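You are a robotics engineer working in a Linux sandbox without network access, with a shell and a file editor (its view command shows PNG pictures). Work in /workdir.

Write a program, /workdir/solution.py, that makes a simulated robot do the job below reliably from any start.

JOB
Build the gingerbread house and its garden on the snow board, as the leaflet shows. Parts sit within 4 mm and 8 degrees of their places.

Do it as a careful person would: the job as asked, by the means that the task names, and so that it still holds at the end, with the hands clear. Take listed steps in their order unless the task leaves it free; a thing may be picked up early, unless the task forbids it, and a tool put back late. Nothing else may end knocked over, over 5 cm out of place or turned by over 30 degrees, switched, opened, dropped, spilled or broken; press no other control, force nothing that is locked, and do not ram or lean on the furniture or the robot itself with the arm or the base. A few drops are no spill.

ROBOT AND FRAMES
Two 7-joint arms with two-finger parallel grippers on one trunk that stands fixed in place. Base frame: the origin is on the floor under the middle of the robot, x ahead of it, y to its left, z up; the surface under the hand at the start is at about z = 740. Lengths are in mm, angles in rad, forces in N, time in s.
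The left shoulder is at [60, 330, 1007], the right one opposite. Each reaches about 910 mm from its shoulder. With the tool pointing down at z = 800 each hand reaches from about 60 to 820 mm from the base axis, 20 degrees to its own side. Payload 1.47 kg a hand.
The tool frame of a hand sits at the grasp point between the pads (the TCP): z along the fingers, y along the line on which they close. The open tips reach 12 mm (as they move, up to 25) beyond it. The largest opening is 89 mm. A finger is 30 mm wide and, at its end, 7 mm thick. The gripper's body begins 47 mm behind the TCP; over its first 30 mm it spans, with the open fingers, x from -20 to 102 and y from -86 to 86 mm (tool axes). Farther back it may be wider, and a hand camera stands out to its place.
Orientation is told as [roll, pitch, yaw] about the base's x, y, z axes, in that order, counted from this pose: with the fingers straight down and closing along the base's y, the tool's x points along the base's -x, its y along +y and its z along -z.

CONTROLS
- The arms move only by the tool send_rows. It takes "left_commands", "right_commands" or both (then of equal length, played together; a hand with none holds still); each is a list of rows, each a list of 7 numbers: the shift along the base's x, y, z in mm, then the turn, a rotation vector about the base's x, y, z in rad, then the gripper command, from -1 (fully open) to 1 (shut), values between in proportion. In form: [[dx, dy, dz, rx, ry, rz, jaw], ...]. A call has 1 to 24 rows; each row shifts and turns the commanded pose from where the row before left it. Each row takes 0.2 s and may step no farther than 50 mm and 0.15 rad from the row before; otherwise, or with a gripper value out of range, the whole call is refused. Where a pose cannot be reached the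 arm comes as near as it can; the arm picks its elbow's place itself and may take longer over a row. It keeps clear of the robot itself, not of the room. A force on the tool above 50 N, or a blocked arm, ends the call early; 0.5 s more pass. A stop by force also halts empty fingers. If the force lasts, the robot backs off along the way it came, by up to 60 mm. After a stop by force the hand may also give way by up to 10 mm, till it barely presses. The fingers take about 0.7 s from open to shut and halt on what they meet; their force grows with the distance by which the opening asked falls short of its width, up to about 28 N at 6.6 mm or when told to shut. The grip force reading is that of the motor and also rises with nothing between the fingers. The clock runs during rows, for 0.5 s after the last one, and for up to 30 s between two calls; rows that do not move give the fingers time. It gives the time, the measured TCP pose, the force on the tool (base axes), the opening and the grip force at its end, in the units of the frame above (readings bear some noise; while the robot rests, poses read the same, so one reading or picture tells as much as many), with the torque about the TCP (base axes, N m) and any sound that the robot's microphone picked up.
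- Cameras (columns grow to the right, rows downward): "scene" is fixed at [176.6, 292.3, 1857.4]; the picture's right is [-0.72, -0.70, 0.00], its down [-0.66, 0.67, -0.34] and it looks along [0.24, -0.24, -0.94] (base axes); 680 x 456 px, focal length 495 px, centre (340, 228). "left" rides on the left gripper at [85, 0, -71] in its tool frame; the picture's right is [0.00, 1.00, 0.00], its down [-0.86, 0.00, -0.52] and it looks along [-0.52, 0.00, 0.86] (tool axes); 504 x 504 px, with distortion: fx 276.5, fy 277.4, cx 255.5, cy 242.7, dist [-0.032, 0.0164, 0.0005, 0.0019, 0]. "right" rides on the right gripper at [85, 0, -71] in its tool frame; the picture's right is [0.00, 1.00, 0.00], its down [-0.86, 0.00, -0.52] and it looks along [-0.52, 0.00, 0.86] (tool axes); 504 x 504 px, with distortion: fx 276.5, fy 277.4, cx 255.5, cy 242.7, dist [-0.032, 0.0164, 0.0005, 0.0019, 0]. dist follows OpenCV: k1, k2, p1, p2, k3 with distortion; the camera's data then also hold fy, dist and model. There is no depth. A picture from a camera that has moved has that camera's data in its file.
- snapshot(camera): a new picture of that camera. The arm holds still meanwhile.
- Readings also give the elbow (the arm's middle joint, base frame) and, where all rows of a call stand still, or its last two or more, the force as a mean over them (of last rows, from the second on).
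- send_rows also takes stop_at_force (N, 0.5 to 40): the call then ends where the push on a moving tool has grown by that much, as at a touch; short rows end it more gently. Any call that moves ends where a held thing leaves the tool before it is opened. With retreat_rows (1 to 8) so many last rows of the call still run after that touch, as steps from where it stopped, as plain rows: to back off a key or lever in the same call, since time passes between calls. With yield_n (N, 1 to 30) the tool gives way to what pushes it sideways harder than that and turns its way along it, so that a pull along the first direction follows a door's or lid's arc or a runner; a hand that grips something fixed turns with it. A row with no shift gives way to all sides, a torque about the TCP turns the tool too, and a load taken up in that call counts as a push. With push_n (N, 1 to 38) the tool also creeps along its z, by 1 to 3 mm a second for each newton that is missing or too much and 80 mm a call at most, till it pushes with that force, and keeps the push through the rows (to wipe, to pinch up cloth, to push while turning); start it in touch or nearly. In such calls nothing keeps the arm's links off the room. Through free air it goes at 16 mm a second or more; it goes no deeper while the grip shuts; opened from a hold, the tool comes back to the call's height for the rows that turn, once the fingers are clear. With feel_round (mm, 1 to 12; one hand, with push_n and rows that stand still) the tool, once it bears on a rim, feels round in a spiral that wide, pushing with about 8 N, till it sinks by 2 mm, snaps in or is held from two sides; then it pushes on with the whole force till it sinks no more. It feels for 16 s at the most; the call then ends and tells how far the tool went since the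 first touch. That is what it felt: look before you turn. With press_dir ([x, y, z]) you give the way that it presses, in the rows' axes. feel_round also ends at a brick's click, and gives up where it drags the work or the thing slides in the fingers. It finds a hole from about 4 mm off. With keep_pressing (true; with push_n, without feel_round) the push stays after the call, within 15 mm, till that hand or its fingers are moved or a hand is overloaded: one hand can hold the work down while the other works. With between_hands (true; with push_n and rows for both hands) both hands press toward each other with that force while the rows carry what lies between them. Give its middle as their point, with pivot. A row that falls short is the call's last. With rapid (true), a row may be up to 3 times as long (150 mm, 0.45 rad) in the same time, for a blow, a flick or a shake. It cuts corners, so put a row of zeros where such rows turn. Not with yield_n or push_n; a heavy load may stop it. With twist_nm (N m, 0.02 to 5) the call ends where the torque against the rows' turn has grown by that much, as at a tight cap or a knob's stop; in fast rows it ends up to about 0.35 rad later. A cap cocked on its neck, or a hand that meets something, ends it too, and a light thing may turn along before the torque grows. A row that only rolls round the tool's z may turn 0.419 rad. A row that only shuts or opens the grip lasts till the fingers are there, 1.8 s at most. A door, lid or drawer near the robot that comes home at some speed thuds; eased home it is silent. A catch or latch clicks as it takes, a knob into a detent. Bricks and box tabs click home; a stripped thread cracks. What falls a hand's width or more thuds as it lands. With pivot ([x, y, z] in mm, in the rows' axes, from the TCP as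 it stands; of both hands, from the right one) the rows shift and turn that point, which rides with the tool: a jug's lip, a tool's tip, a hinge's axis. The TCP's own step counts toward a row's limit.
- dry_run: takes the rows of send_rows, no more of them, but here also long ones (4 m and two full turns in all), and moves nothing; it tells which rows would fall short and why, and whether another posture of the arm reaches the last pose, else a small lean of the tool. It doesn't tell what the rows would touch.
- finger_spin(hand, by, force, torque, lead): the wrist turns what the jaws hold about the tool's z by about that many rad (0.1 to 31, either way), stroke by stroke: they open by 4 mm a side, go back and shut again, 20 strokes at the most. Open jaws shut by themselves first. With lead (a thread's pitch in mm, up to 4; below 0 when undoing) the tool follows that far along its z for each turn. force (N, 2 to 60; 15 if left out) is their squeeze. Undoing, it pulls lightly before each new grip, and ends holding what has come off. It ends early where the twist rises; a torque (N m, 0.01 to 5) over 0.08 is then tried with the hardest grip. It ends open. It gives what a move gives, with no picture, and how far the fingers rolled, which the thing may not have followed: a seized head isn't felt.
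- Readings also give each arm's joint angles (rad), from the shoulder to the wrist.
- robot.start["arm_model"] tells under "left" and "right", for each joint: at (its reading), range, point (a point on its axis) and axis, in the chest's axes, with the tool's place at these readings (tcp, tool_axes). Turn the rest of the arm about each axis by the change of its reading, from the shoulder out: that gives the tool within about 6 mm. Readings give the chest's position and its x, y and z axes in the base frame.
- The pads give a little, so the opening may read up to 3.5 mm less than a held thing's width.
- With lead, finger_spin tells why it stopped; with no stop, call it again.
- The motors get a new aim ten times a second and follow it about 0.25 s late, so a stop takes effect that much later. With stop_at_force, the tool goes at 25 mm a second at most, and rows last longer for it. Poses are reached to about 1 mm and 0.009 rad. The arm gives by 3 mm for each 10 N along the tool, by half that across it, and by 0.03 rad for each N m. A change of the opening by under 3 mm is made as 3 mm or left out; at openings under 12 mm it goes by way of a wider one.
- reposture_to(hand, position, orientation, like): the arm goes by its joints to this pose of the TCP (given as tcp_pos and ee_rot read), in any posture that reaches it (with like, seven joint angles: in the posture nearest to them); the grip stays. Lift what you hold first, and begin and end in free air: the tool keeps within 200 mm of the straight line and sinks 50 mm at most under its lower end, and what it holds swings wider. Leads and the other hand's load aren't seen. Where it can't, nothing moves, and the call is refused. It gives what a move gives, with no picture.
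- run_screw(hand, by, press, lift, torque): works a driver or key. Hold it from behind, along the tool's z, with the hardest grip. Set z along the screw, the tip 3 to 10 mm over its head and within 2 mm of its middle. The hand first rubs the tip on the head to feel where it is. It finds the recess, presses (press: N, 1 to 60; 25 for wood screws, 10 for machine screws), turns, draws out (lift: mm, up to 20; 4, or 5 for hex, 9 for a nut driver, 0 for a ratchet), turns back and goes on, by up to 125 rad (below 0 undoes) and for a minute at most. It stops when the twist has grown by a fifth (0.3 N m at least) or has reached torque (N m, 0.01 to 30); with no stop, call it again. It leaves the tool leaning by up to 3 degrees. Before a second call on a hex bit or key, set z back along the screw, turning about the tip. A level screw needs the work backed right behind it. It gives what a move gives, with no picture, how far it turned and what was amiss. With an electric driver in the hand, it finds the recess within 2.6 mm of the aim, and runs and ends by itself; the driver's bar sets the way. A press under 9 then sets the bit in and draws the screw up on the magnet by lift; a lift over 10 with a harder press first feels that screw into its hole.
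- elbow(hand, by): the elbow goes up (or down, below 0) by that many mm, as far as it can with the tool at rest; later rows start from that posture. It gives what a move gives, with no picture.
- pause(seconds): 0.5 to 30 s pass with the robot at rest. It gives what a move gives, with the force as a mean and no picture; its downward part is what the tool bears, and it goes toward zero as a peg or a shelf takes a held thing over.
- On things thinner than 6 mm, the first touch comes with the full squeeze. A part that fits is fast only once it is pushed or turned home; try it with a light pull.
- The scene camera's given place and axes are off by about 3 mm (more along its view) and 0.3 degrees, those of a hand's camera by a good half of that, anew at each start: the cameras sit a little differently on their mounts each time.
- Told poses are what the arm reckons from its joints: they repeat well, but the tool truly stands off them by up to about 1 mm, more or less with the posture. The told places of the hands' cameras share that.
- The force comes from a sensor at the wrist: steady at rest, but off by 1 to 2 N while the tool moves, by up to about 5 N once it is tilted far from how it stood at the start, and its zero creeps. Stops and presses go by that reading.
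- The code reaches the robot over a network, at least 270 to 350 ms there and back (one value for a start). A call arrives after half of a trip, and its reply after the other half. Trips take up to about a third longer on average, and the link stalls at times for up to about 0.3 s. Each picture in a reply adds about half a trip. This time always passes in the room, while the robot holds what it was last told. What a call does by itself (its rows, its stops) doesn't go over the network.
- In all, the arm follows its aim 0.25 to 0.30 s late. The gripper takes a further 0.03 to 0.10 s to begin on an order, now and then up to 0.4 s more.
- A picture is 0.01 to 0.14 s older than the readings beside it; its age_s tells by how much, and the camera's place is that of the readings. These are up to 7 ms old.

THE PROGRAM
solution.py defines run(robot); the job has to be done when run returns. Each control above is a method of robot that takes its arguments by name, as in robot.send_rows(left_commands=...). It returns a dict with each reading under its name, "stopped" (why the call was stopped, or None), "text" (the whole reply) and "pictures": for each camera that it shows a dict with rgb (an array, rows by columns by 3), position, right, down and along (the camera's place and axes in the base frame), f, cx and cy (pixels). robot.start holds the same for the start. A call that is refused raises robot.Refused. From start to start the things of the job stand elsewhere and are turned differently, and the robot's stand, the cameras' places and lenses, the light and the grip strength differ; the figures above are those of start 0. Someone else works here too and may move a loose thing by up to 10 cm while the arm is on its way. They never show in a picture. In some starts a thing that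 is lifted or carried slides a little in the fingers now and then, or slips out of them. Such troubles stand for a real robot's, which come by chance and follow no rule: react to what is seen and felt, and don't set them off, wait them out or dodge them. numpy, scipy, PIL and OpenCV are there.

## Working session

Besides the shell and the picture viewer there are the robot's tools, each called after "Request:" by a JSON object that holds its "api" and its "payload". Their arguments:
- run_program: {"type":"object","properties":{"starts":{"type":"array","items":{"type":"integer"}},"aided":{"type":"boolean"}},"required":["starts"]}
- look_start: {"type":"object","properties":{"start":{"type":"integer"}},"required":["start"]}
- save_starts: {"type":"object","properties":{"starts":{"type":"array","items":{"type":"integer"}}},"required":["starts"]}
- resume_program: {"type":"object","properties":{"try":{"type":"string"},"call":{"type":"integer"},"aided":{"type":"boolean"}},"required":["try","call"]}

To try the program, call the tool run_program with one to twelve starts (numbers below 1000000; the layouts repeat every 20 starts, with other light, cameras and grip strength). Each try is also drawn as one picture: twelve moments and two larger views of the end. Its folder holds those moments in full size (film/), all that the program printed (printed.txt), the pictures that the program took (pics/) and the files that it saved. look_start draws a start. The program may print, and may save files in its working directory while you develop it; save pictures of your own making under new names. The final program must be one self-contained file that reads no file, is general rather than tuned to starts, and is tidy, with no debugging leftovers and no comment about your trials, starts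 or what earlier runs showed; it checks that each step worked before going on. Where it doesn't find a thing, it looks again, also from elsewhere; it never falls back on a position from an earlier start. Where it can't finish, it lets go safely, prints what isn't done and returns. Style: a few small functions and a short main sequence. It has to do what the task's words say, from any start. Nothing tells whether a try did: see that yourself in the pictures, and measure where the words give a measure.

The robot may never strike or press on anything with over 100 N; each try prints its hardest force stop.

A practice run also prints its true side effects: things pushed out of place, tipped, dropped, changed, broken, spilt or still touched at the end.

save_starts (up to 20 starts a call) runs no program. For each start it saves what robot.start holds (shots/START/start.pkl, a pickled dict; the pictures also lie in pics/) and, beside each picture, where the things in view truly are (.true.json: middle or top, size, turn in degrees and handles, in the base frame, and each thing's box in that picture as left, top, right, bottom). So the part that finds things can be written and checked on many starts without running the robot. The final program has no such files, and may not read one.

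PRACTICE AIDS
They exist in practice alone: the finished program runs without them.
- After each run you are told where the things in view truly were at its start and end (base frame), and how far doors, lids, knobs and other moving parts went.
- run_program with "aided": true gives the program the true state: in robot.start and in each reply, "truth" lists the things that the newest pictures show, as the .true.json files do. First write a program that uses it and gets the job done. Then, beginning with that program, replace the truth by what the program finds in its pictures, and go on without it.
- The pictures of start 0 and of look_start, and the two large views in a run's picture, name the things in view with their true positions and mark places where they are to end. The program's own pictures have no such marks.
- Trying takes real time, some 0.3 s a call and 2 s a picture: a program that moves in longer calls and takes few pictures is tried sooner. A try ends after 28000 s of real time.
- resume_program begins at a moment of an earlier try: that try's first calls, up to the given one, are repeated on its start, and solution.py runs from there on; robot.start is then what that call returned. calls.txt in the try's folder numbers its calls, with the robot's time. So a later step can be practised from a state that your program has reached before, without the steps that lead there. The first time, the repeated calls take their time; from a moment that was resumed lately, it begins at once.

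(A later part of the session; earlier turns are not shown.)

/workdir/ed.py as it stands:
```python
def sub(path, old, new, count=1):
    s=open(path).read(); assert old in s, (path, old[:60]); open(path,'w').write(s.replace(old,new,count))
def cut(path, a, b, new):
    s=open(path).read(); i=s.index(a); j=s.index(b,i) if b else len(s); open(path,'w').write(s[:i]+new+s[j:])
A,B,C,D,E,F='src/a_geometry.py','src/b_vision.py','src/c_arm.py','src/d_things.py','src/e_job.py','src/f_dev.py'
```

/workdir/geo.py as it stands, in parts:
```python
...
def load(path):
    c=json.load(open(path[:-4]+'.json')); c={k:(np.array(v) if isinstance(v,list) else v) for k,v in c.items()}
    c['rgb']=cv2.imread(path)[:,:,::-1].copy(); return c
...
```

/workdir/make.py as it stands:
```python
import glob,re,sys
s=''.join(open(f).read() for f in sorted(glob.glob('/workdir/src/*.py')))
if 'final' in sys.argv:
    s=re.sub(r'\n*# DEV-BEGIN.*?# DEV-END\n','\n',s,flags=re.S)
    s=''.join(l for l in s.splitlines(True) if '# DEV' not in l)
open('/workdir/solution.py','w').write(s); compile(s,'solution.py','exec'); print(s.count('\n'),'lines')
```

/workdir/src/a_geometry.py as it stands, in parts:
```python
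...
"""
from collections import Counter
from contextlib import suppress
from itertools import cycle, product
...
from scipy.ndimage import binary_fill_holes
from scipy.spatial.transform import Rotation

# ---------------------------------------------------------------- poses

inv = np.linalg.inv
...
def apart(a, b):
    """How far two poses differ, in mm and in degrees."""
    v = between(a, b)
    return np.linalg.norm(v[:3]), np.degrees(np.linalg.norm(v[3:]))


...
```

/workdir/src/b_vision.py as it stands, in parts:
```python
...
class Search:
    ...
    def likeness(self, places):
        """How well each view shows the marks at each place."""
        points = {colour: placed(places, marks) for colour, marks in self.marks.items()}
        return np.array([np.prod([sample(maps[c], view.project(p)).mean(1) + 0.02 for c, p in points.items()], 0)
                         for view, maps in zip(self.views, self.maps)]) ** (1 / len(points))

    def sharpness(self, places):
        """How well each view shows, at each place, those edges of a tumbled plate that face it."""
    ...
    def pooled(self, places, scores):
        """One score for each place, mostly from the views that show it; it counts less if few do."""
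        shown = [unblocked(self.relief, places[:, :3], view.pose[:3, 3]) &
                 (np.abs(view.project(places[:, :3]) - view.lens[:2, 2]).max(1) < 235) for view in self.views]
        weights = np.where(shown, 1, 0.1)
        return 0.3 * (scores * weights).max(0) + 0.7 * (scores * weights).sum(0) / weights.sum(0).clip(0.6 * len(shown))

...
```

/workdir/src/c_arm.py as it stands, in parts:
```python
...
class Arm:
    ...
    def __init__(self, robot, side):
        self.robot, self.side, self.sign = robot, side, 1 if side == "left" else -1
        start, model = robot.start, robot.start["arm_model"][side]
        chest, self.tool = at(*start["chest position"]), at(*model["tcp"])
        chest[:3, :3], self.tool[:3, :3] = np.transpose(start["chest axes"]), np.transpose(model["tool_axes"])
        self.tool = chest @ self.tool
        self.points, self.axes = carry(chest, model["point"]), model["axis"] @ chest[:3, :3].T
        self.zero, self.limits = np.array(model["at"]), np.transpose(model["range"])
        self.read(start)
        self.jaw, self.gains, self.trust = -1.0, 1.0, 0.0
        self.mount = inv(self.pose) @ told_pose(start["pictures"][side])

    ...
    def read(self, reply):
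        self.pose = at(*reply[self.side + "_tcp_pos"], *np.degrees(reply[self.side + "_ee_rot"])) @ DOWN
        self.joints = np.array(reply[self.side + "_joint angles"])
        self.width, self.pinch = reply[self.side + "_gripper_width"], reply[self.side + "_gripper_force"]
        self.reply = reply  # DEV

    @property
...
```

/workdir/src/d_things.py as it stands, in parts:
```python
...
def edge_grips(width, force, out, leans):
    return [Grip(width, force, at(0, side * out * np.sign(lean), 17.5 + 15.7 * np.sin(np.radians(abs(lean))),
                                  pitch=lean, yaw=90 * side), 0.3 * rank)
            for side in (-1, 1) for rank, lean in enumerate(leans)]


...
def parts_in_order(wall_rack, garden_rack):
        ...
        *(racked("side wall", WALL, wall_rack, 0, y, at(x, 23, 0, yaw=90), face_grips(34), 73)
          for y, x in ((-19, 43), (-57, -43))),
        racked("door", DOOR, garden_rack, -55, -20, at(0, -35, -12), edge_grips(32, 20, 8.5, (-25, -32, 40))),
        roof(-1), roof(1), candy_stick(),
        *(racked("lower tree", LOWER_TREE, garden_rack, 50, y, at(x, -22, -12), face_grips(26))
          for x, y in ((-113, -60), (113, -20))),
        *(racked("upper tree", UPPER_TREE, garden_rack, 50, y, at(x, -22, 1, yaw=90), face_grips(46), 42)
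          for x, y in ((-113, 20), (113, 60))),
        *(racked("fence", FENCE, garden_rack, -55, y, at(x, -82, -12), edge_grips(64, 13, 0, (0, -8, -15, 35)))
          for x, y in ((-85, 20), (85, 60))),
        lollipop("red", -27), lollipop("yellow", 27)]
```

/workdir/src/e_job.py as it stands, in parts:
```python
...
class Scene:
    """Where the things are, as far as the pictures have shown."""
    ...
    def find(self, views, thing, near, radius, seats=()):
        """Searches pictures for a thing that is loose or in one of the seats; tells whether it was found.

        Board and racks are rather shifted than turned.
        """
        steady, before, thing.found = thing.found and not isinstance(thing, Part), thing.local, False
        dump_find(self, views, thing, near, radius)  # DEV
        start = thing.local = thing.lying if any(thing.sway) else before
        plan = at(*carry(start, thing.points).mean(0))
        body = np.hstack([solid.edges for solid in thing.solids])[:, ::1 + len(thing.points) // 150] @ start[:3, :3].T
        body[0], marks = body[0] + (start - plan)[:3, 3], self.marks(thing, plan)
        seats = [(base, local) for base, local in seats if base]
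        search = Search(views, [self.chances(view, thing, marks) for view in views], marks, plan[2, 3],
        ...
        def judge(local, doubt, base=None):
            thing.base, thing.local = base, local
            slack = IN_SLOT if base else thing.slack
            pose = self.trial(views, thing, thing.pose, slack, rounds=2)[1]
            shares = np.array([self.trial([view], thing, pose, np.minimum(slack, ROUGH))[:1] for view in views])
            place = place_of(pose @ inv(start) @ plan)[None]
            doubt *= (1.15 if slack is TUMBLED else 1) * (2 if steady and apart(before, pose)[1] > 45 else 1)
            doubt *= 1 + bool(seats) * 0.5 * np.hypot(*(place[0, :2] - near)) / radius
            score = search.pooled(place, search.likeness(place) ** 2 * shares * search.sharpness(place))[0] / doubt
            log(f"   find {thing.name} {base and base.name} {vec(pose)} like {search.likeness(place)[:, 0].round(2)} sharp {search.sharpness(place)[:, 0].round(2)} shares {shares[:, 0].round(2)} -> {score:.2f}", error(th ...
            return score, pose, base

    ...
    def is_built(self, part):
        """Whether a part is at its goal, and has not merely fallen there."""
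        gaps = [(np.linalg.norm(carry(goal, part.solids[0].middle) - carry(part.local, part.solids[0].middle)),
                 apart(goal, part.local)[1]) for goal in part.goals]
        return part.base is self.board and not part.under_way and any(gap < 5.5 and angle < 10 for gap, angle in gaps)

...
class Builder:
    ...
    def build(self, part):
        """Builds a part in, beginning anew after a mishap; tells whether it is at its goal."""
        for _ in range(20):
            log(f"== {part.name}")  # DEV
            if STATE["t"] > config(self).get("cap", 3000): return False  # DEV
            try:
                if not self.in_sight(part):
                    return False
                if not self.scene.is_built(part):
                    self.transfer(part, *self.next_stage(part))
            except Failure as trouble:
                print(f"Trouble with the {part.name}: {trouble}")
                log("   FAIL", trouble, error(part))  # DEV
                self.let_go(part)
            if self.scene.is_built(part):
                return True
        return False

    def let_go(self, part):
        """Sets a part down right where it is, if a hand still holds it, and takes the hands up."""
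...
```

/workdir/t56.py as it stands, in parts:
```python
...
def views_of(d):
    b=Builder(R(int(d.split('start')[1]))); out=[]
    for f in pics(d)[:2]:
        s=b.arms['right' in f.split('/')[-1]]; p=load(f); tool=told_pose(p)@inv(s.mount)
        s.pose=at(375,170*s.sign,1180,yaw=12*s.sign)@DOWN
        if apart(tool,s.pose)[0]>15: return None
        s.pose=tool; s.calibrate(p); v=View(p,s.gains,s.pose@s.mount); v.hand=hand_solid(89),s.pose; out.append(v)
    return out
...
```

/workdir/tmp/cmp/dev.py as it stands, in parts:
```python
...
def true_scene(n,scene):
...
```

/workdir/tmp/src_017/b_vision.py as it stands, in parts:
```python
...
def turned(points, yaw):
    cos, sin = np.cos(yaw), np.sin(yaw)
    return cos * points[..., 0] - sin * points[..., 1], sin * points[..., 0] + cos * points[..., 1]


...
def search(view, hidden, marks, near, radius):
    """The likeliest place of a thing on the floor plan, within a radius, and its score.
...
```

```bash
cd /workdir && export OMP_NUM_THREADS=1 && cat > tmp/e92.py <<'E'
from ed import *
sub(D,'edge_grips(64, 13, 0, (0, -8, -15, 35))','edge_grips(64, 9.5, 0, (0, -8, -15, 35))')
sub(E,'''        Board and racks are rather shifted than turned.
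''','''        Board and racks are rather shifted than turned, and their outline tells best which way they face.
''')
sub(E,'''            score = search.pooled(place, search.likeness(place) ** 2 * shares * search.sharpness(place))[0] / doubt
''','''            stressed = shares if thing in self.bases else search.likeness(place)
            score = search.pooled(place, stressed * shares * search.likeness(place) * search.sharpness(place))[0] / doubt
''')
sub(E,'''            score = search.pooled(place, stressed * shares * search.likeness(place) * search.sharpness(place))[0] / doubt
''','''            score = search.pooled(place, stressed * shares * likeness * search.sharpness(place))[0] / doubt
''')
sub(E,'''            stressed = shares if thing in self.bases else search.likeness(place)
''','''            likeness = search.likeness(place)
            stressed = shares if thing in self.bases else likeness
''')
sub(C,'''        self.read(start)
        self.jaw, self.gains, self.trust = -1.0, 1.0, 0.0
''','''        self.jaw, self.gains, self.trust, self.heard_crash = -1.0, 1.0, 0.0, False
        self.read(start)
''')
sub(C,'''        self.reply = reply  # DEV
''','''        self.heard_crash |= "crash" in reply["text"]
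        self.reply = reply  # DEV
''')
sub(E,'''                self.let_go(part)
            if self.scene.is_built(part):
''','''                self.let_go(part)
                if any(arm.heard_crash for arm in self.arms):
                    print(f"The {part.name} seems to be broken")
                    return False
            if self.scene.is_built(part):
''')
sub(A,'from collections import Counter\n','import warnings\nfrom collections import Counter\n')
sub(A,'import Rotation\n','import Rotation\n\nwarnings.filterwarnings("ignore", "Gimbal lock")\n')
E
PYTHONPATH=.:$PYTHONPATH python3 tmp/e92.py && cat > t58.py <<'E'
# full survey on the saved pictures of some runs, against the truth of the layout
from t56 import *
import dev
scores=[]
dev.log=lambda *a,level=1: scores.append(a[0].split()[-1]) if a[0].startswith('   found') else None
for d in sys.argv[1:]:
    n=int(d.split('start')[1]); vs=views_of(d); sc=Scene(); tr=Scene(); true_scene(n,tr); out=[]
    for th,tt in list(zip(sc.things,tr.things))[:3]:
        ok=sc.find(vs,th,(520,0),650); e=apart(th.pose,tt.pose); out.append(f"{'' if ok else 'MISS '}{e[0]:.0f}/{e[1]:.0f} {scores[-1]}")
    print(n,' | '.join(out),flush=True)
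E
(timeout 500 python3 t58.py runs/033_start30* runs/031_start25* > tmp/o1.txt 2>&1 &) ; timeout 400 python3 t58.py runs/033_start31* runs/030_start2{44,45,46,47,48,49,50,51,52,53,54,55} 2>&1 | tr '\n' ';'; echo; sleep 5; cat tmp/o1.txt | tr '\n' ';'; timeout 150 python3 t55.py 033_start304 3 2>&1 | grep "wall rack" | cut -c1-150 | head -9
```

```text
310 5/0 0.86 | 1/0 0.59 | 3/0 0.52;311 4/0 0.66 | 4/1 0.38 | 2/0 0.46;244 2/1 0.77 | 2/1 0.35 | 3/0 0.43;245 2/0 0.82 | 4/0 0.65 | 2/1 0.45;246 5/1 0.76 | 3/0 0.56 | 3/0 0.33;247 5/1 0.92 | 4/0 0.55 | 2/0 0.64;248 3/1 0.78 | 2/1 0.44 | 1/0 0.44;249 3/0 0.85 | 5/0 0.68 | 3/0 0.52;250 2/0 0.88 | 2/0 0.54 | 1/1 0.54;251 4/0 0.68 | 3/1 0.41 | 2/0 0.47;252 4/0 0.90 | 4/1 0.37 | 4/0 0.45;253 3/0 0.84 | 2/1 0.50 | 1/0 0.47;254 2/0 0.71 | 3/1 0.40 | 2/0 0.49;255 3/1 0.78 | 1/0 0.56 | 1/0 0.45;
300 2/0 0.84 | 2/1 0.35 | 2/1 0.46;301 3/0 0.88 | 4/0 0.52 | 3/0 0.48;302 2/0 0.92 | 3/0 0.45 | 3/0 0.44;303 3/0 0.86 | 2/1 0.47 | 3/0 0.50;304 4/1 0.81 | 2/1 0.45 | 3/0 0.49;305 2/0 0.77 | 3/0 0.62 | 3/1 0.38;306 7/0 0.73 | 4/1 0.64 | 3/0 0.34;307 4/0 0.92 | 5/0 0.52 | 1/0 0.64;308 3/1 0.79 | 1/1 0.49 | 2/0 0.47;309 2/0 0.82 | 2/0 0.64 | 2/0 0.49;256 1/0 0.89 | 2/0 0.53 | 1/0 0.47;257 4/0 0.86 | 4/1 0.48 | 3/0 0.46;258 2/0 0.69 | 3/1 0.45 | 2/0 0.55;259 2/0 0.92 | 3/1 0.45 | 2/0 0.49;[   0.0 c0 p2]    find wall rack None [585.5 406.2 758.    0.    0.  163.3] like [0.02 0.79] sharp [1.] shares [0.   0.73] -> 0.38 
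[   0.0 c0 p2]    find wall rack None [585.7 406.1 758.   -0.   -0.   74. ] like [0.02 0.74] sharp [1.] shares [0.   0.54] -> 0.19 
[   0.0 c0 p2]    find wall rack None [ 583.7  405.4  757.9    0.    -0.  -106.4] like [0.02 0.71] sharp [1.] shares [0.   0.85] -> 0.45 
[   0.0 c0 p2]    find wall rack None [584.2 406.8 758.   -0.   -0.  -16.3] like [0.02 0.75] sharp [1.] shares [0.   0.53] -> 0.18 
[   0.0 c0 p2]    find wall rack None [602.5 394.2 758.   -0.    0.  144.8] like [0.03 0.73] sharp [1.] shares [0.   0.39] -> 0.10 
[   0.0 c0 p2]    find wall rack None [584.  406.8 758.    0.   -0.1 -16.5] like [0.02 0.74] sharp [1.] shares [0.   0.49] -> 0.15 
[   0.0 c0 p2]    find wall rack None [585.9 405.  757.9   0.   -0.   73.2] like [0.02 0.73] sharp [1.] shares [0.  0.5] -> 0.16 
[   0.0 c0 p2]    find wall rack None [585.5 406.2 757.9   0.   -0.  163.4] like [0.02 0.79] sharp [1.] shares [0.   0.72] -> 0.37 
[   0.0 c0 p2]    found wall rack None [ 583.7  405.4  757.9    0.    -0.  -106.4] 0.45 
```

```bash
cd /workdir && python3 -c "
import pickle,glob
print([('crash' in pickle.load(open(f,'rb'))['text']) for f in glob.glob('shots/*/start.pkl')].count(True))" && mkdir -p old/src_035 && cp src/*.py old/src_035/ && python3 make.py final && python3 -c "import ast;ast.parse(open('solution.py').read())" && awk 'length>120' solution.py | wc -l && diff old/final_033.py solution.py; cp solution.py old/final_035.py
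```

```text
0
1559 lines
0
5a6
> import warnings
14a16,17
> warnings.filterwarnings("ignore", "Gimbal lock")
> 
563a567
>         self.jaw, self.gains, self.trust, self.heard_crash = -1.0, 1.0, 0.0, False
565d568
<         self.jaw, self.gains, self.trust = -1.0, 1.0, 0.0
577a581
>         self.heard_crash |= "crash" in reply["text"]
943c947
<         *(racked("fence", FENCE, garden_rack, -55, y, at(x, -82, -12), edge_grips(64, 13, 0, (0, -8, -15, 35)))
---
>         *(racked("fence", FENCE, garden_rack, -55, y, at(x, -82, -12), edge_grips(64, 9.5, 0, (0, -8, -15, 35)))
1068c1072
<         Board and racks are rather shifted than turned.
---
>         Board and racks are rather shifted than turned, and their outline tells best which way they face.
1087c1091,1093
<             score = search.pooled(place, search.likeness(place) ** 2 * shares * search.sharpness(place))[0] / doubt
---
>             likeness = search.likeness(place)
>             stressed = shares if thing in self.bases else likeness
>             score = search.pooled(place, stressed * shares * likeness * search.sharpness(place))[0] / doubt
1520a1527,1529
>                 if any(arm.heard_crash for arm in self.arms):
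>                     print(f"The {part.name} seems to be broken")
>                     return False
```

Request:
{"api": "run_program", "payload": {"starts": [304,311,312,313,314,315,316,317,318,319,320,321]}}

```text
start 304: the program ran to its end; ended at 1226 s after 539 calls; force stops 0; side effects: none; picture: runs/035_start304/film.png
truly, at the start (base frame, mm): snow board middle [467.0, 92.0, 750.0], turned -84.0 degrees; gable wall middle [600.0, 401.0, 814.0], turned -107.0 degrees; gable wall middle [636.0, 390.0, 814.0], turned -107.0 degrees; chocolate door panel middle [569.0, -147.0, 777.0], turned -90.0 degrees; lower tree piece middle [529.0, -252.0, 774.0], turned -90.0 degrees; lower tree piece middle [569.0, -252.0, 774.0], turned -90.0 degrees; biscuit fence middle [609.0, -147.0, 769.0], turned -90.0 degrees; biscuit fence middle [649.0, -147.0, 769.0], turned -90.0 degrees; side wall middle [527.0, 423.0, 777.0], turned -107.0 degrees; roof panel middle [389.0, 431.0, 751.0], turned -118.0 degrees; upper tree piece middle [609.0, -252.0, 781.0], turned -90.0 degrees; side wall middle [564.0, 412.0, 777.0], turned -107.0 degrees; roof panel middle [387.0, -257.0, 751.0], turned -4.0 degrees; upper tree piece middle [649.0, -252.0, 781.0], turned -90.0 degrees; red lollipop middle [299.0, 137.0, 748.0], turned 3.0 degrees; yellow lollipop middle [312.0, -18.0, 748.0], turned -9.0 degrees
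truly, at the end (base frame, mm): snow board middle [467.0, 92.0, 750.0], turned -84.0 degrees; gable wall middle [448.0, 90.0, 815.0], turned 96.0 degrees; gable wall middle [537.0, 99.0, 815.0], turned 96.0 degrees; chocolate door panel middle [434.0, 88.0, 778.0], turned -84.0 degrees; lower tree piece middle [437.0, 203.0, 775.0], turned -84.0 degrees; lower tree piece middle [459.0, -23.0, 775.0], turned 95.0 degrees; biscuit fence middle [379.0, 169.0, 770.0], turned 96.0 degrees; biscuit fence middle [396.0, -1.0, 770.0], turned 96.0 degrees; side wall middle [489.0, 138.0, 790.0], turned -175.0 degrees; roof panel middle [488.0, 138.0, 856.0], turned -174.0 degrees; upper tree piece middle [437.0, 204.0, 795.0], turned -175.0 degrees; side wall middle [497.0, 52.0, 790.0], turned -175.0 degrees; roof panel middle [498.0, 51.0, 856.0], turned 6.0 degrees; upper tree piece middle [459.0, -23.0, 795.0], turned -175.0 degrees; red lollipop middle [387.0, 111.0, 775.0], turned 128.0 degrees; yellow lollipop middle [392.0, 58.0, 776.0], turned 158.0 degrees

start 311: the program ran to its end; ended at 1189 s after 537 calls; force stops 0; side effects: none; picture: runs/035_start311/film.png
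truly, at the start (base frame, mm): snow board middle [377.0, 68.0, 750.0], turned 179.0 degrees; gable wall middle [615.0, 310.0, 814.0], turned -102.0 degrees; gable wall middle [653.0, 302.0, 814.0], turned -102.0 degrees; chocolate door panel middle [456.0, -204.0, 777.0], turned -90.0 degrees; lower tree piece middle [416.0, -309.0, 774.0], turned -90.0 degrees; lower tree piece middle [456.0, -309.0, 774.0], turned -90.0 degrees; biscuit fence middle [496.0, -204.0, 769.0], turned -90.0 degrees; biscuit fence middle [536.0, -205.0, 769.0], turned -90.0 degrees; side wall middle [541.0, 326.0, 777.0], turned -102.0 degrees; roof panel middle [406.0, 300.0, 751.0], turned 77.0 degrees; upper tree piece middle [496.0, -309.0, 781.0], turned -90.0 degrees; side wall middle [578.0, 318.0, 777.0], turned -102.0 degrees; roof panel middle [322.0, -140.0, 751.0], turned -89.0 degrees; upper tree piece middle [536.0, -310.0, 781.0], turned -90.0 degrees; red lollipop middle [512.0, -89.0, 748.0], turned -41.0 degrees; yellow lollipop middle [630.0, -232.0, 748.0], turned -33.0 degrees
truly, at the end (base frame, mm): snow board middle [377.0, 68.0, 750.0], turned 179.0 degrees; gable wall middle [377.0, 87.0, 815.0], turned 179.0 degrees; gable wall middle [375.0, -3.0, 815.0], turned 179.0 degrees; chocolate door panel middle [377.0, 101.0, 778.0], turned 179.0 degrees; lower tree piece middle [491.0, 85.0, 775.0], turned 179.0 degrees; lower tree piece middle [264.0, 90.0, 775.0], turned -1.0 degrees; biscuit fence middle [464.0, 146.0, 770.0], turned -1.0 degrees; biscuit fence middle [293.0, 149.0, 770.0], turned -1.0 degrees; side wall middle [420.0, 42.0, 790.0], turned 89.0 degrees; roof panel middle [333.0, 44.0, 856.0], turned -91.0 degrees; upper tree piece middle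 [490.0, 85.0, 795.0], turned -91.0 degrees; side wall middle [334.0, 43.0, 790.0], turned 89.0 degrees; roof panel middle [420.0, 42.0, 856.0], turned 89.0 degrees; upper tree piece middle [264.0, 91.0, 795.0], turned -91.0 degrees; red lollipop middle [406.0, 145.0, 775.0], turned 2.0 degrees; yellow lollipop middle [351.0, 146.0, 775.0], turned 62.0 degrees

start 312: the program ran to its end; ended at 1254 s after 575 calls; force stops 0; side effects: none; picture: runs/035_start312/film.png
truly, at the start (base frame, mm): snow board middle [424.0, 61.0, 750.0], turned -93.0 degrees; gable wall middle [532.0, 317.0, 814.0], turned -96.0 degrees; gable wall middle [570.0, 313.0, 814.0], turned -96.0 degrees; chocolate door panel middle [472.0, -179.0, 777.0], turned -84.0 degrees; lower tree piece middle [444.0, -288.0, 774.0], turned -84.0 degrees; lower tree piece middle [483.0, -283.0, 774.0], turned -84.0 degrees; biscuit fence middle [512.0, -175.0, 769.0], turned -84.0 degrees; biscuit fence middle [552.0, -170.0, 769.0], turned -84.0 degrees; side wall middle [456.0, 324.0, 777.0], turned -96.0 degrees; roof panel middle [324.0, 414.0, 751.0], turned 151.0 degrees; upper tree piece middle [523.0, -279.0, 781.0], turned -84.0 degrees; side wall middle [494.0, 321.0, 777.0], turned -96.0 degrees; roof panel middle [321.0, -304.0, 751.0], turned 92.0 degrees; upper tree piece middle [563.0, -275.0, 781.0], turned -84.0 degrees; red lollipop middle [403.0, -413.0, 748.0], turned -68.0 degrees; yellow lollipop middle [344.0, -127.0, 748.0], turned -92.0 degrees
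truly, at the end (base frame, mm): snow board middle [424.0, 61.0, 750.0], turned -93.0 degrees; gable wall middle [404.0, 62.0, 815.0], turned 87.0 degrees; gable wall middle [494.0, 57.0, 815.0], turned 87.0 degrees; chocolate door panel middle [391.0, 62.0, 778.0], turned 87.0 degrees; lower tree piece middle [409.0, 175.0, 775.0], turned -93.0 degrees; lower tree piece middle [399.0, -51.0, 775.0], turned 88.0 degrees; biscuit fence middle [348.0, 150.0, 770.0], turned 88.0 degrees; biscuit fence middle [340.0, -21.0, 770.0], turned 88.0 degrees; side wall middle [452.0, 102.0, 790.0], turned 177.0 degrees; roof panel middle [451.0, 103.0, 856.0], turned 177.0 degrees; upper tree piece middle [409.0, 176.0, 795.0], turned 177.0 degrees; side wall middle [447.0, 17.0, 790.0], turned 177.0 degrees; roof panel middle [447.0, 16.0, 856.0], turned -3.0 degrees; upper tree piece middle [398.0, -51.0, 795.0], turned 178.0 degrees; red lollipop middle [347.0, 91.0, 775.0], turned 91.0 degrees; yellow lollipop middle [344.0, 37.0, 775.0], turned 75.0 degrees
Trouble with the roof panel: the fingers missed it

start 313: the program ran to its end; ended at 1771 s after 610 calls; force stops 0; side effects: none; picture: runs/035_start313/film.png
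truly, at the start (base frame, mm): snow board middle [471.0, 8.0, 750.0], turned -88.0 degrees; gable wall middle [555.0, 284.0, 814.0], turned -75.0 degrees; gable wall middle [592.0, 294.0, 814.0], turned -75.0 degrees; chocolate door panel middle [512.0, -250.0, 777.0], turned -89.0 degrees; lower tree piece middle [475.0, -356.0, 774.0], turned -89.0 degrees; lower tree piece middle [515.0, -355.0, 774.0], turned -89.0 degrees; biscuit fence middle [552.0, -249.0, 769.0], turned -89.0 degrees; biscuit fence middle [592.0, -248.0, 769.0], turned -89.0 degrees; side wall middle [482.0, 264.0, 777.0], turned -75.0 degrees; roof panel middle [353.0, 300.0, 751.0], turned -91.0 degrees; upper tree piece middle [555.0, -354.0, 781.0], turned -89.0 degrees; side wall middle [519.0, 274.0, 777.0], turned -75.0 degrees; roof panel middle [351.0, -330.0, 751.0], turned -112.0 degrees; upper tree piece middle [595.0, -353.0, 781.0], turned -89.0 degrees; red lollipop middle [299.0, -158.0, 748.0], turned -179.0 degrees; yellow lollipop middle [325.0, -14.0, 748.0], turned 17.0 degrees
truly, at the end (base frame, mm): snow board middle [471.0, 8.0, 750.0], turned -88.0 degrees; gable wall middle [451.0, 7.0, 816.0], turned -88.0 degrees; gable wall middle [541.0, 11.0, 816.0], turned -88.0 degrees; lower tree piece middle [475.0, -356.0, 774.0], turned -89.0 degrees; lower tree piece middle [515.0, -355.0, 774.0], turned -89.0 degrees; biscuit fence middle [552.0, -249.0, 769.0], turned -89.0 degrees; biscuit fence middle [592.0, -248.0, 769.0], turned -89.0 degrees; side wall middle [496.0, 52.0, 791.0], turned 2.0 degrees; roof panel middle [484.0, 67.0, 848.0], turned -159.0 degrees; upper tree piece middle [555.0, -354.0, 781.0], turned -89.0 degrees; side wall middle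 [499.0, -34.0, 791.0], turned 2.0 degrees; roof panel middle [497.0, -34.0, 856.0], turned 3.0 degrees; upper tree piece middle [595.0, -353.0, 781.0], turned -89.0 degrees; red lollipop middle [299.0, -158.0, 748.0], turned -179.0 degrees; candy stick middle [582.0, 29.0, 746.0], turned 3.0 degrees
Trouble with the candy stick: stopped in row 6 (left hand): the held thing left the tool; the commanded pose is now the measured one
Trouble with the candy stick: no grip reaches both its place and its goal
Trouble with the candy stick: no grip reaches both its place and its goal
Trouble with the candy stick: no grip reaches both its place and its goal
Trouble with the candy stick: no grip reaches both its place and its goal
Trouble with the candy stick: no grip reaches both its place and its goal
Trouble with the candy stick: no grip reaches both its place and its goal
Trouble with the candy stick: no grip reaches both its place and its goal
Trouble with the candy stick: no grip reaches both its place and its goal
Trouble with the candy stick: no grip reaches both its place and its goal
Trouble with the candy stick: no grip reaches both its place and its goal
Not built in: candy stick, lower tree, lower tree, upper tree, upper tree, fence, fence, red lollipop, yellow lollipop

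start 314: the program ran to its end; ended at 1536 s after 662 calls; force stops 0; side effects: none; picture: runs/035_start314/film.png
truly, at the start (base frame, mm): snow board middle [516.0, 88.0, 750.0], turned -87.0 degrees; gable wall middle [648.0, 376.0, 814.0], turned -104.0 degrees; gable wall middle [685.0, 367.0, 814.0], turned -104.0 degrees; chocolate door panel middle [519.0, -156.0, 777.0], turned -85.0 degrees; lower tree piece middle [488.0, -264.0, 774.0], turned -85.0 degrees; lower tree piece middle [528.0, -261.0, 774.0], turned -85.0 degrees; biscuit fence middle [559.0, -153.0, 769.0], turned -85.0 degrees; biscuit fence middle [599.0, -150.0, 769.0], turned -85.0 degrees; side wall middle [574.0, 394.0, 777.0], turned -104.0 degrees; roof panel middle [432.0, 348.0, 751.0], turned -163.0 degrees; upper tree piece middle [567.0, -258.0, 781.0], turned -85.0 degrees; side wall middle [611.0, 385.0, 777.0], turned -104.0 degrees; roof panel middle [371.0, -215.0, 751.0], turned -104.0 degrees; upper tree piece middle [607.0, -254.0, 781.0], turned -85.0 degrees; red lollipop middle [695.0, -185.0, 748.0], turned 85.0 degrees; yellow lollipop middle [670.0, -57.0, 748.0], turned 153.0 degrees
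truly, at the end (base frame, mm): snow board middle [516.0, 88.0, 750.0], turned -87.0 degrees; gable wall middle [496.0, 86.0, 815.0], turned 93.0 degrees; gable wall middle [586.0, 91.0, 815.0], turned 93.0 degrees; chocolate door panel middle [483.0, 86.0, 778.0], turned -87.0 degrees; lower tree piece middle [490.0, 200.0, 775.0], turned -87.0 degrees; lower tree piece middle [502.0, -27.0, 775.0], turned 93.0 degrees; biscuit fence middle [432.0, 169.0, 770.0], turned 93.0 degrees; biscuit fence middle [440.0, -2.0, 770.0], turned 93.0 degrees; roof panel middle [538.0, 132.0, 856.0], turned -177.0 degrees; upper tree piece middle [491.0, 202.0, 795.0], turned -178.0 degrees; roof panel middle [544.0, 45.0, 856.0], turned 3.0 degrees; upper tree piece middle [501.0, -26.0, 795.0], turned -177.0 degrees; red lollipop middle [437.0, 111.0, 775.0], turned 96.0 degrees; yellow lollipop middle [439.0, 57.0, 775.0], turned -73.0 degrees; candy stick middle [542.0, 89.0, 891.0], turned 93.0 degrees
Trouble with the roof panel: the fingers missed it
Trouble with the candy stick: stopped in row 4 (left hand): the held thing left the tool; the commanded pose is now the measured one
Trouble with the yellow lollipop: stopped in row 15 (right hand): the held thing left the tool; the commanded pose is now the measured one

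start 315: the program ran to its end; ended at 1358 s after 608 calls; force stops 0; side effects: none; picture: runs/035_start315/film.png
truly, at the start (base frame, mm): snow board middle [479.0, 57.0, 750.0], turned -93.0 degrees; gable wall middle [582.0, 363.0, 814.0], turned -73.0 degrees; gable wall middle [618.0, 374.0, 814.0], turned -73.0 degrees; chocolate door panel middle [572.0, -211.0, 777.0], turned -92.0 degrees; lower tree piece middle [528.0, -315.0, 774.0], turned -92.0 degrees; lower tree piece middle [568.0, -316.0, 774.0], turned -92.0 degrees; biscuit fence middle [612.0, -213.0, 769.0], turned -92.0 degrees; biscuit fence middle [651.0, -214.0, 769.0], turned -92.0 degrees; side wall middle [509.0, 341.0, 777.0], turned -73.0 degrees; roof panel middle [367.0, 420.0, 751.0], turned 23.0 degrees; upper tree piece middle [608.0, -318.0, 781.0], turned -92.0 degrees; side wall middle [546.0, 352.0, 777.0], turned -73.0 degrees; roof panel middle [370.0, -275.0, 751.0], turned -17.0 degrees; upper tree piece middle [648.0, -319.0, 781.0], turned -92.0 degrees; red lollipop middle [309.0, 3.0, 748.0], turned 83.0 degrees; yellow lollipop middle [311.0, -72.0, 748.0], turned -106.0 degrees
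truly, at the end (base frame, mm): snow board middle [479.0, 57.0, 750.0], turned -93.0 degrees; gable wall middle [459.0, 58.0, 815.0], turned -93.0 degrees; gable wall middle [549.0, 54.0, 815.0], turned -93.0 degrees; chocolate door panel middle [446.0, 58.0, 778.0], turned 87.0 degrees; lower tree piece middle [464.0, 172.0, 775.0], turned -93.0 degrees; lower tree piece middle [453.0, -55.0, 775.0], turned 87.0 degrees; biscuit fence middle [403.0, 147.0, 770.0], turned 87.0 degrees; biscuit fence middle [395.0, -24.0, 770.0], turned 87.0 degrees; side wall middle [507.0, 99.0, 790.0], turned -3.0 degrees; roof panel middle [507.0, 99.0, 856.0], turned 177.0 degrees; upper tree piece middle [465.0, 172.0, 795.0], turned 177.0 degrees; side wall middle [502.0, 13.0, 790.0], turned -3.0 degrees; roof panel middle [502.0, 12.0, 856.0], turned -3.0 degrees; upper tree piece middle [454.0, -55.0, 795.0], turned 177.0 degrees; red lollipop middle [402.0, 88.0, 775.0], turned 106.0 degrees; yellow lollipop middle [399.0, 34.0, 775.0], turned 47.0 degrees

start 316: the program ran to its end; ended at 1403 s after 633 calls; force stops 0; side effects: none; picture: runs/035_start316/film.png
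truly, at the start (base frame, mm): snow board middle [385.0, 14.0, 750.0], turned -94.0 degrees; gable wall middle [572.0, 296.0, 814.0], turned -78.0 degrees; gable wall middle [609.0, 304.0, 814.0], turned -78.0 degrees; chocolate door panel middle [494.0, -228.0, 777.0], turned -81.0 degrees; lower tree piece middle [471.0, -338.0, 774.0], turned -81.0 degrees; lower tree piece middle [510.0, -332.0, 774.0], turned -81.0 degrees; biscuit fence middle [534.0, -222.0, 769.0], turned -81.0 degrees; biscuit fence middle [573.0, -216.0, 769.0], turned -81.0 degrees; side wall middle [498.0, 280.0, 777.0], turned -78.0 degrees; roof panel middle [347.0, 357.0, 751.0], turned -142.0 degrees; upper tree piece middle [550.0, -326.0, 781.0], turned -81.0 degrees; side wall middle [535.0, 288.0, 777.0], turned -78.0 degrees; roof panel middle [357.0, -244.0, 751.0], turned 91.0 degrees; upper tree piece middle [589.0, -320.0, 781.0], turned -81.0 degrees; red lollipop middle [399.0, -443.0, 748.0], turned 104.0 degrees; yellow lollipop middle [255.0, -308.0, 748.0], turned -109.0 degrees
truly, at the end (base frame, mm): snow board middle [385.0, 14.0, 750.0], turned -94.0 degrees; gable wall middle [365.0, 16.0, 815.0], turned -94.0 degrees; gable wall middle [455.0, 10.0, 815.0], turned -94.0 degrees; chocolate door panel middle [352.0, 16.0, 778.0], turned 86.0 degrees; lower tree piece middle [373.0, 129.0, 775.0], turned 86.0 degrees; lower tree piece middle [356.0, -97.0, 775.0], turned -94.0 degrees; biscuit fence middle [311.0, 105.0, 770.0], turned 86.0 degrees; biscuit fence middle [299.0, -65.0, 770.0], turned 86.0 degrees; roof panel middle [414.0, 57.0, 856.0], turned 176.0 degrees; upper tree piece middle [372.0, 130.0, 795.0], turned -5.0 degrees; side wall middle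 [407.0, -29.0, 790.0], turned -4.0 degrees; roof panel middle [406.0, -30.0, 856.0], turned -4.0 degrees; upper tree piece middle [356.0, -97.0, 795.0], turned -4.0 degrees; red lollipop middle [307.0, 46.0, 776.0], turned 89.0 degrees; yellow lollipop middle [305.0, -7.0, 775.0], turned 44.0 degrees; candy stick middle [411.0, 13.0, 891.0], turned -94.0 degrees
Trouble with the yellow lollipop: reposture_to was refused for the left arm: it found no way there; nothing moved

start 317: the program ran to its end; ended at 1854 s after 846 calls; force stops 0; side effects: none; picture: runs/035_start317/film.png
truly, at the start (base frame, mm): snow board middle [464.0, 63.0, 750.0], turned 95.0 degrees; gable wall middle [708.0, 307.0, 814.0], turned -98.0 degrees; gable wall middle [746.0, 302.0, 814.0], turned -98.0 degrees; chocolate door panel middle [585.0, -181.0, 777.0], turned -80.0 degrees; lower tree piece middle [564.0, -291.0, 774.0], turned -80.0 degrees; lower tree piece middle [603.0, -284.0, 774.0], turned -80.0 degrees; biscuit fence middle [624.0, -174.0, 769.0], turned -80.0 degrees; biscuit fence middle [664.0, -167.0, 769.0], turned -80.0 degrees; side wall middle [633.0, 317.0, 777.0], turned -98.0 degrees; roof panel middle [496.0, 419.0, 751.0], turned 58.0 degrees; upper tree piece middle [643.0, -277.0, 781.0], turned -80.0 degrees; side wall middle [671.0, 312.0, 777.0], turned -98.0 degrees; roof panel middle [418.0, -262.0, 751.0], turned -179.0 degrees; upper tree piece middle [682.0, -270.0, 781.0], turned -80.0 degrees; red lollipop middle [748.0, -271.0, 748.0], turned 173.0 degrees; yellow lollipop middle [346.0, -160.0, 748.0], turned 144.0 degrees
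truly, at the end (base frame, mm): snow board middle [464.0, 64.0, 750.0], turned 95.0 degrees; gable wall middle [484.0, 66.0, 815.0], turned -85.0 degrees; gable wall middle [395.0, 58.0, 815.0], turned -85.0 degrees; chocolate door panel middle [497.0, 67.0, 778.0], turned 95.0 degrees; lower tree piece middle [493.0, -48.0, 775.0], turned -85.0 degrees; lower tree piece middle [475.0, 178.0, 775.0], turned 95.0 degrees; biscuit fence middle [551.0, -15.0, 770.0], turned -85.0 degrees; biscuit fence middle [537.0, 155.0, 770.0], turned 95.0 degrees; side wall middle [443.0, 19.0, 790.0], turned -175.0 degrees; roof panel middle [435.0, 105.0, 856.0], turned -175.0 degrees; upper tree piece middle [492.0, -48.0, 795.0], turned 5.0 degrees; side wall middle [436.0, 105.0, 790.0], turned -175.0 degrees; roof panel middle [445.0, 19.0, 856.0], turned 5.0 degrees; upper tree piece middle [476.0, 180.0, 795.0], turned 5.0 degrees; red lollipop middle [545.0, 44.0, 775.0], turned -67.0 degrees; yellow lollipop middle [541.0, 95.0, 776.0], turned -140.0 degrees
Trouble with the fence: it hangs askew in the fingers

start 318: the program ran to its end; ended at 1468 s after 632 calls; force stops 0; side effects: none; picture: runs/035_start318/film.png
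truly, at the start (base frame, mm): snow board middle [555.0, 96.0, 750.0], turned -99.0 degrees; gable wall middle [688.0, 363.0, 814.0], turned -92.0 degrees; gable wall middle [726.0, 362.0, 814.0], turned -92.0 degrees; chocolate door panel middle [620.0, -140.0, 777.0], turned -90.0 degrees; lower tree piece middle [580.0, -245.0, 774.0], turned -90.0 degrees; lower tree piece middle [620.0, -245.0, 774.0], turned -90.0 degrees; biscuit fence middle [660.0, -140.0, 769.0], turned -90.0 degrees; biscuit fence middle [700.0, -140.0, 769.0], turned -90.0 degrees; side wall middle [612.0, 365.0, 777.0], turned -92.0 degrees; roof panel middle [475.0, 407.0, 751.0], turned -75.0 degrees; upper tree piece middle [660.0, -245.0, 781.0], turned -90.0 degrees; side wall middle [650.0, 364.0, 777.0], turned -92.0 degrees; roof panel middle [469.0, -189.0, 751.0], turned 96.0 degrees; upper tree piece middle [700.0, -245.0, 781.0], turned -90.0 degrees; red lollipop middle [749.0, -54.0, 748.0], turned 108.0 degrees; yellow lollipop middle [769.0, -150.0, 748.0], turned -162.0 degrees
truly, at the end (base frame, mm): snow board middle [555.0, 96.0, 750.0], turned -99.0 degrees; gable wall middle [536.0, 99.0, 815.0], turned 81.0 degrees; gable wall middle [625.0, 85.0, 815.0], turned 81.0 degrees; chocolate door panel middle [523.0, 101.0, 778.0], turned -99.0 degrees; lower tree piece middle [554.0, 211.0, 775.0], turned -99.0 degrees; lower tree piece middle [518.0, -13.0, 775.0], turned 81.0 degrees; biscuit fence middle [489.0, 193.0, 770.0], turned 81.0 degrees; biscuit fence middle [463.0, 24.0, 770.0], turned -99.0 degrees; side wall middle [587.0, 135.0, 790.0], turned 171.0 degrees; roof panel middle [586.0, 135.0, 856.0], turned 171.0 degrees; upper tree piece middle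 [553.0, 212.0, 795.0], turned 171.0 degrees; roof panel middle [573.0, 49.0, 856.0], turned -9.0 degrees; upper tree piece middle [519.0, -13.0, 795.0], turned 171.0 degrees; red lollipop middle [482.0, 135.0, 775.0], turned 85.0 degrees; yellow lollipop middle [473.0, 83.0, 776.0], turned 63.0 degrees; candy stick middle [581.0, 92.0, 891.0], turned 81.0 degrees
Trouble with the red lollipop: no grip reaches both its place and its goal
Trouble with the yellow lollipop: stopped in row 5 (right hand): the held thing left the tool; the commanded pose is now the measured one

start 319: the program ran to its end; ended at 1325 s after 593 calls; force stops 0; side effects: none; picture: runs/035_start319/film.png
truly, at the start (base frame, mm): snow board middle [396.0, 40.0, 750.0], turned -80.0 degrees; gable wall middle [535.0, 359.0, 814.0], turned -105.0 degrees; gable wall middle [572.0, 350.0, 814.0], turned -105.0 degrees; chocolate door panel middle [470.0, -190.0, 777.0], turned -90.0 degrees; lower tree piece middle [430.0, -295.0, 774.0], turned -90.0 degrees; lower tree piece middle [470.0, -295.0, 774.0], turned -90.0 degrees; biscuit fence middle [510.0, -190.0, 769.0], turned -90.0 degrees; biscuit fence middle [550.0, -190.0, 769.0], turned -90.0 degrees; side wall middle [462.0, 379.0, 777.0], turned -105.0 degrees; roof panel middle [305.0, 309.0, 751.0], turned -100.0 degrees; upper tree piece middle [510.0, -295.0, 781.0], turned -90.0 degrees; side wall middle [498.0, 369.0, 777.0], turned -105.0 degrees; roof panel middle [322.0, -316.0, 751.0], turned -3.0 degrees; upper tree piece middle [550.0, -295.0, 781.0], turned -90.0 degrees; red lollipop middle [522.0, -414.0, 748.0], turned -122.0 degrees; yellow lollipop middle [610.0, -180.0, 748.0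], turned -84.0 degrees
truly, at the end (base frame, mm): snow board middle [396.0, 39.0, 750.0], turned -80.0 degrees; gable wall middle [377.0, 36.0, 815.0], turned 100.0 degrees; gable wall middle [465.0, 52.0, 815.0], turned 100.0 degrees; chocolate door panel middle [363.0, 33.0, 778.0], turned -80.0 degrees; lower tree piece middle [355.0, 148.0, 775.0], turned -80.0 degrees; lower tree piece middle [397.0, -75.0, 775.0], turned 100.0 degrees; biscuit fence middle [302.0, 110.0, 770.0], turned 100.0 degrees; biscuit fence middle [332.0, -59.0, 770.0], turned 100.0 degrees; roof panel middle [415.0, 87.0, 856.0], turned -170.0 degrees; upper tree piece middle [356.0, 148.0, 795.0], turned -170.0 degrees; side wall middle [429.0, 1.0, 790.0], turned -170.0 degrees; roof panel middle [427.0, 1.0, 856.0], turned 10.0 degrees; upper tree piece middle [397.0, -75.0, 795.0], turned -170.0 degrees; red lollipop middle [314.0, 52.0, 775.0], turned 104.0 degrees; yellow lollipop middle [323.0, -1.0, 775.0], turned 60.0 degrees; candy stick middle [422.0, 44.0, 891.0], turned -80.0 degrees

start 320: the program ran to its end; ended at 1282 s after 587 calls; force stops 0; side effects: none; picture: runs/035_start320/film.png
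truly, at the start (base frame, mm): snow board middle [415.0, 99.0, 750.0], turned -92.0 degrees; gable wall middle [566.0, 405.0, 814.0], turned -92.0 degrees; gable wall middle [604.0, 404.0, 814.0], turned -92.0 degrees; chocolate door panel middle [465.0, -135.0, 777.0], turned -90.0 degrees; lower tree piece middle [424.0, -240.0, 774.0], turned -90.0 degrees; lower tree piece middle [464.0, -240.0, 774.0], turned -90.0 degrees; biscuit fence middle [505.0, -135.0, 769.0], turned -90.0 degrees; biscuit fence middle [545.0, -135.0, 769.0], turned -90.0 degrees; side wall middle [490.0, 407.0, 777.0], turned -92.0 degrees; roof panel middle [347.0, 465.0, 751.0], turned -115.0 degrees; upper tree piece middle [504.0, -240.0, 781.0], turned -90.0 degrees; side wall middle [528.0, 406.0, 777.0], turned -92.0 degrees; roof panel middle [317.0, -147.0, 751.0], turned -86.0 degrees; upper tree piece middle [544.0, -240.0, 781.0], turned -90.0 degrees; red lollipop middle [578.0, -43.0, 748.0], turned -138.0 degrees; yellow lollipop middle [260.0, 78.0, 748.0], turned -23.0 degrees
truly, at the end (base frame, mm): snow board middle [415.0, 99.0, 750.0], turned -92.0 degrees; gable wall middle [395.0, 100.0, 815.0], turned 88.0 degrees; gable wall middle [485.0, 97.0, 815.0], turned 88.0 degrees; chocolate door panel middle [382.0, 100.0, 778.0], turned -92.0 degrees; lower tree piece middle [399.0, 214.0, 775.0], turned -92.0 degrees; lower tree piece middle [392.0, -13.0, 775.0], turned 88.0 degrees; biscuit fence middle [337.0, 187.0, 770.0], turned 88.0 degrees; biscuit fence middle [332.0, 17.0, 770.0], turned 88.0 degrees; roof panel middle [442.0, 142.0, 856.0], turned 178.0 degrees; upper tree piece middle [399.0, 214.0, 795.0], turned 178.0 degrees; side wall middle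 [439.0, 56.0, 790.0], turned 178.0 degrees; roof panel middle [438.0, 55.0, 856.0], turned -2.0 degrees; upper tree piece middle [392.0, -13.0, 795.0], turned 178.0 degrees; red lollipop middle [337.0, 129.0, 775.0], turned 91.0 degrees; yellow lollipop middle [336.0, 75.0, 775.0], turned 47.0 degrees; candy stick middle [441.0, 98.0, 891.0], turned -92.0 degrees

start 321: the program ran to its end; ended at 1219 s after 576 calls; force stops 0; side effects: none; picture: runs/035_start321/film.png
truly, at the start (base frame, mm): snow board middle [426.0, -67.0, 750.0], turned -84.0 degrees; gable wall middle [579.0, 217.0, 814.0], turned -82.0 degrees; gable wall middle [617.0, 223.0, 814.0], turned -82.0 degrees; chocolate door panel middle [520.0, -290.0, 777.0], turned -90.0 degrees; lower tree piece middle [480.0, -395.0, 774.0], turned -90.0 degrees; lower tree piece middle [520.0, -395.0, 774.0], turned -90.0 degrees; biscuit fence middle [560.0, -290.0, 769.0], turned -90.0 degrees; biscuit fence middle [600.0, -290.0, 769.0], turned -90.0 degrees; side wall middle [504.0, 207.0, 777.0], turned -82.0 degrees; roof panel middle [371.0, 254.0, 751.0], turned 174.0 degrees; upper tree piece middle [560.0, -395.0, 781.0], turned -90.0 degrees; side wall middle [541.0, 212.0, 777.0], turned -82.0 degrees; roof panel middle [374.0, -452.0, 751.0], turned 106.0 degrees; upper tree piece middle [600.0, -395.0, 781.0], turned -90.0 degrees; red lollipop middle [694.0, -195.0, 748.0], turned -12.0 degrees; yellow lollipop middle [691.0, -374.0, 748.0], turned 13.0 degrees
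truly, at the end (base frame, mm): snow board middle [426.0, -67.0, 750.0], turned -84.0 degrees; gable wall middle [406.0, -69.0, 815.0], turned -84.0 degrees; gable wall middle [496.0, -60.0, 815.0], turned -84.0 degrees; chocolate door panel middle [393.0, -70.0, 778.0], turned 96.0 degrees; lower tree piece middle [394.0, 44.0, 775.0], turned 96.0 degrees; lower tree piece middle [418.0, -182.0, 775.0], turned -84.0 degrees; biscuit fence middle [337.0, 10.0, 770.0], turned 96.0 degrees; biscuit fence middle [356.0, -160.0, 770.0], turned 96.0 degrees; roof panel middle [448.0, -21.0, 856.0], turned -174.0 degrees; upper tree piece middle [395.0, 44.0, 795.0], turned 5.0 degrees; side wall middle [455.0, -107.0, 790.0], turned 6.0 degrees; roof panel middle [454.0, -108.0, 856.0], turned 6.0 degrees; upper tree piece middle [418.0, -181.0, 795.0], turned 6.0 degrees; red lollipop middle [345.0, -48.0, 775.0], turned 85.0 degrees; yellow lollipop middle [352.0, -103.0, 776.0], turned 55.0 degrees; candy stick middle [452.0, -64.0, 891.0], turned 96.0 degrees
```

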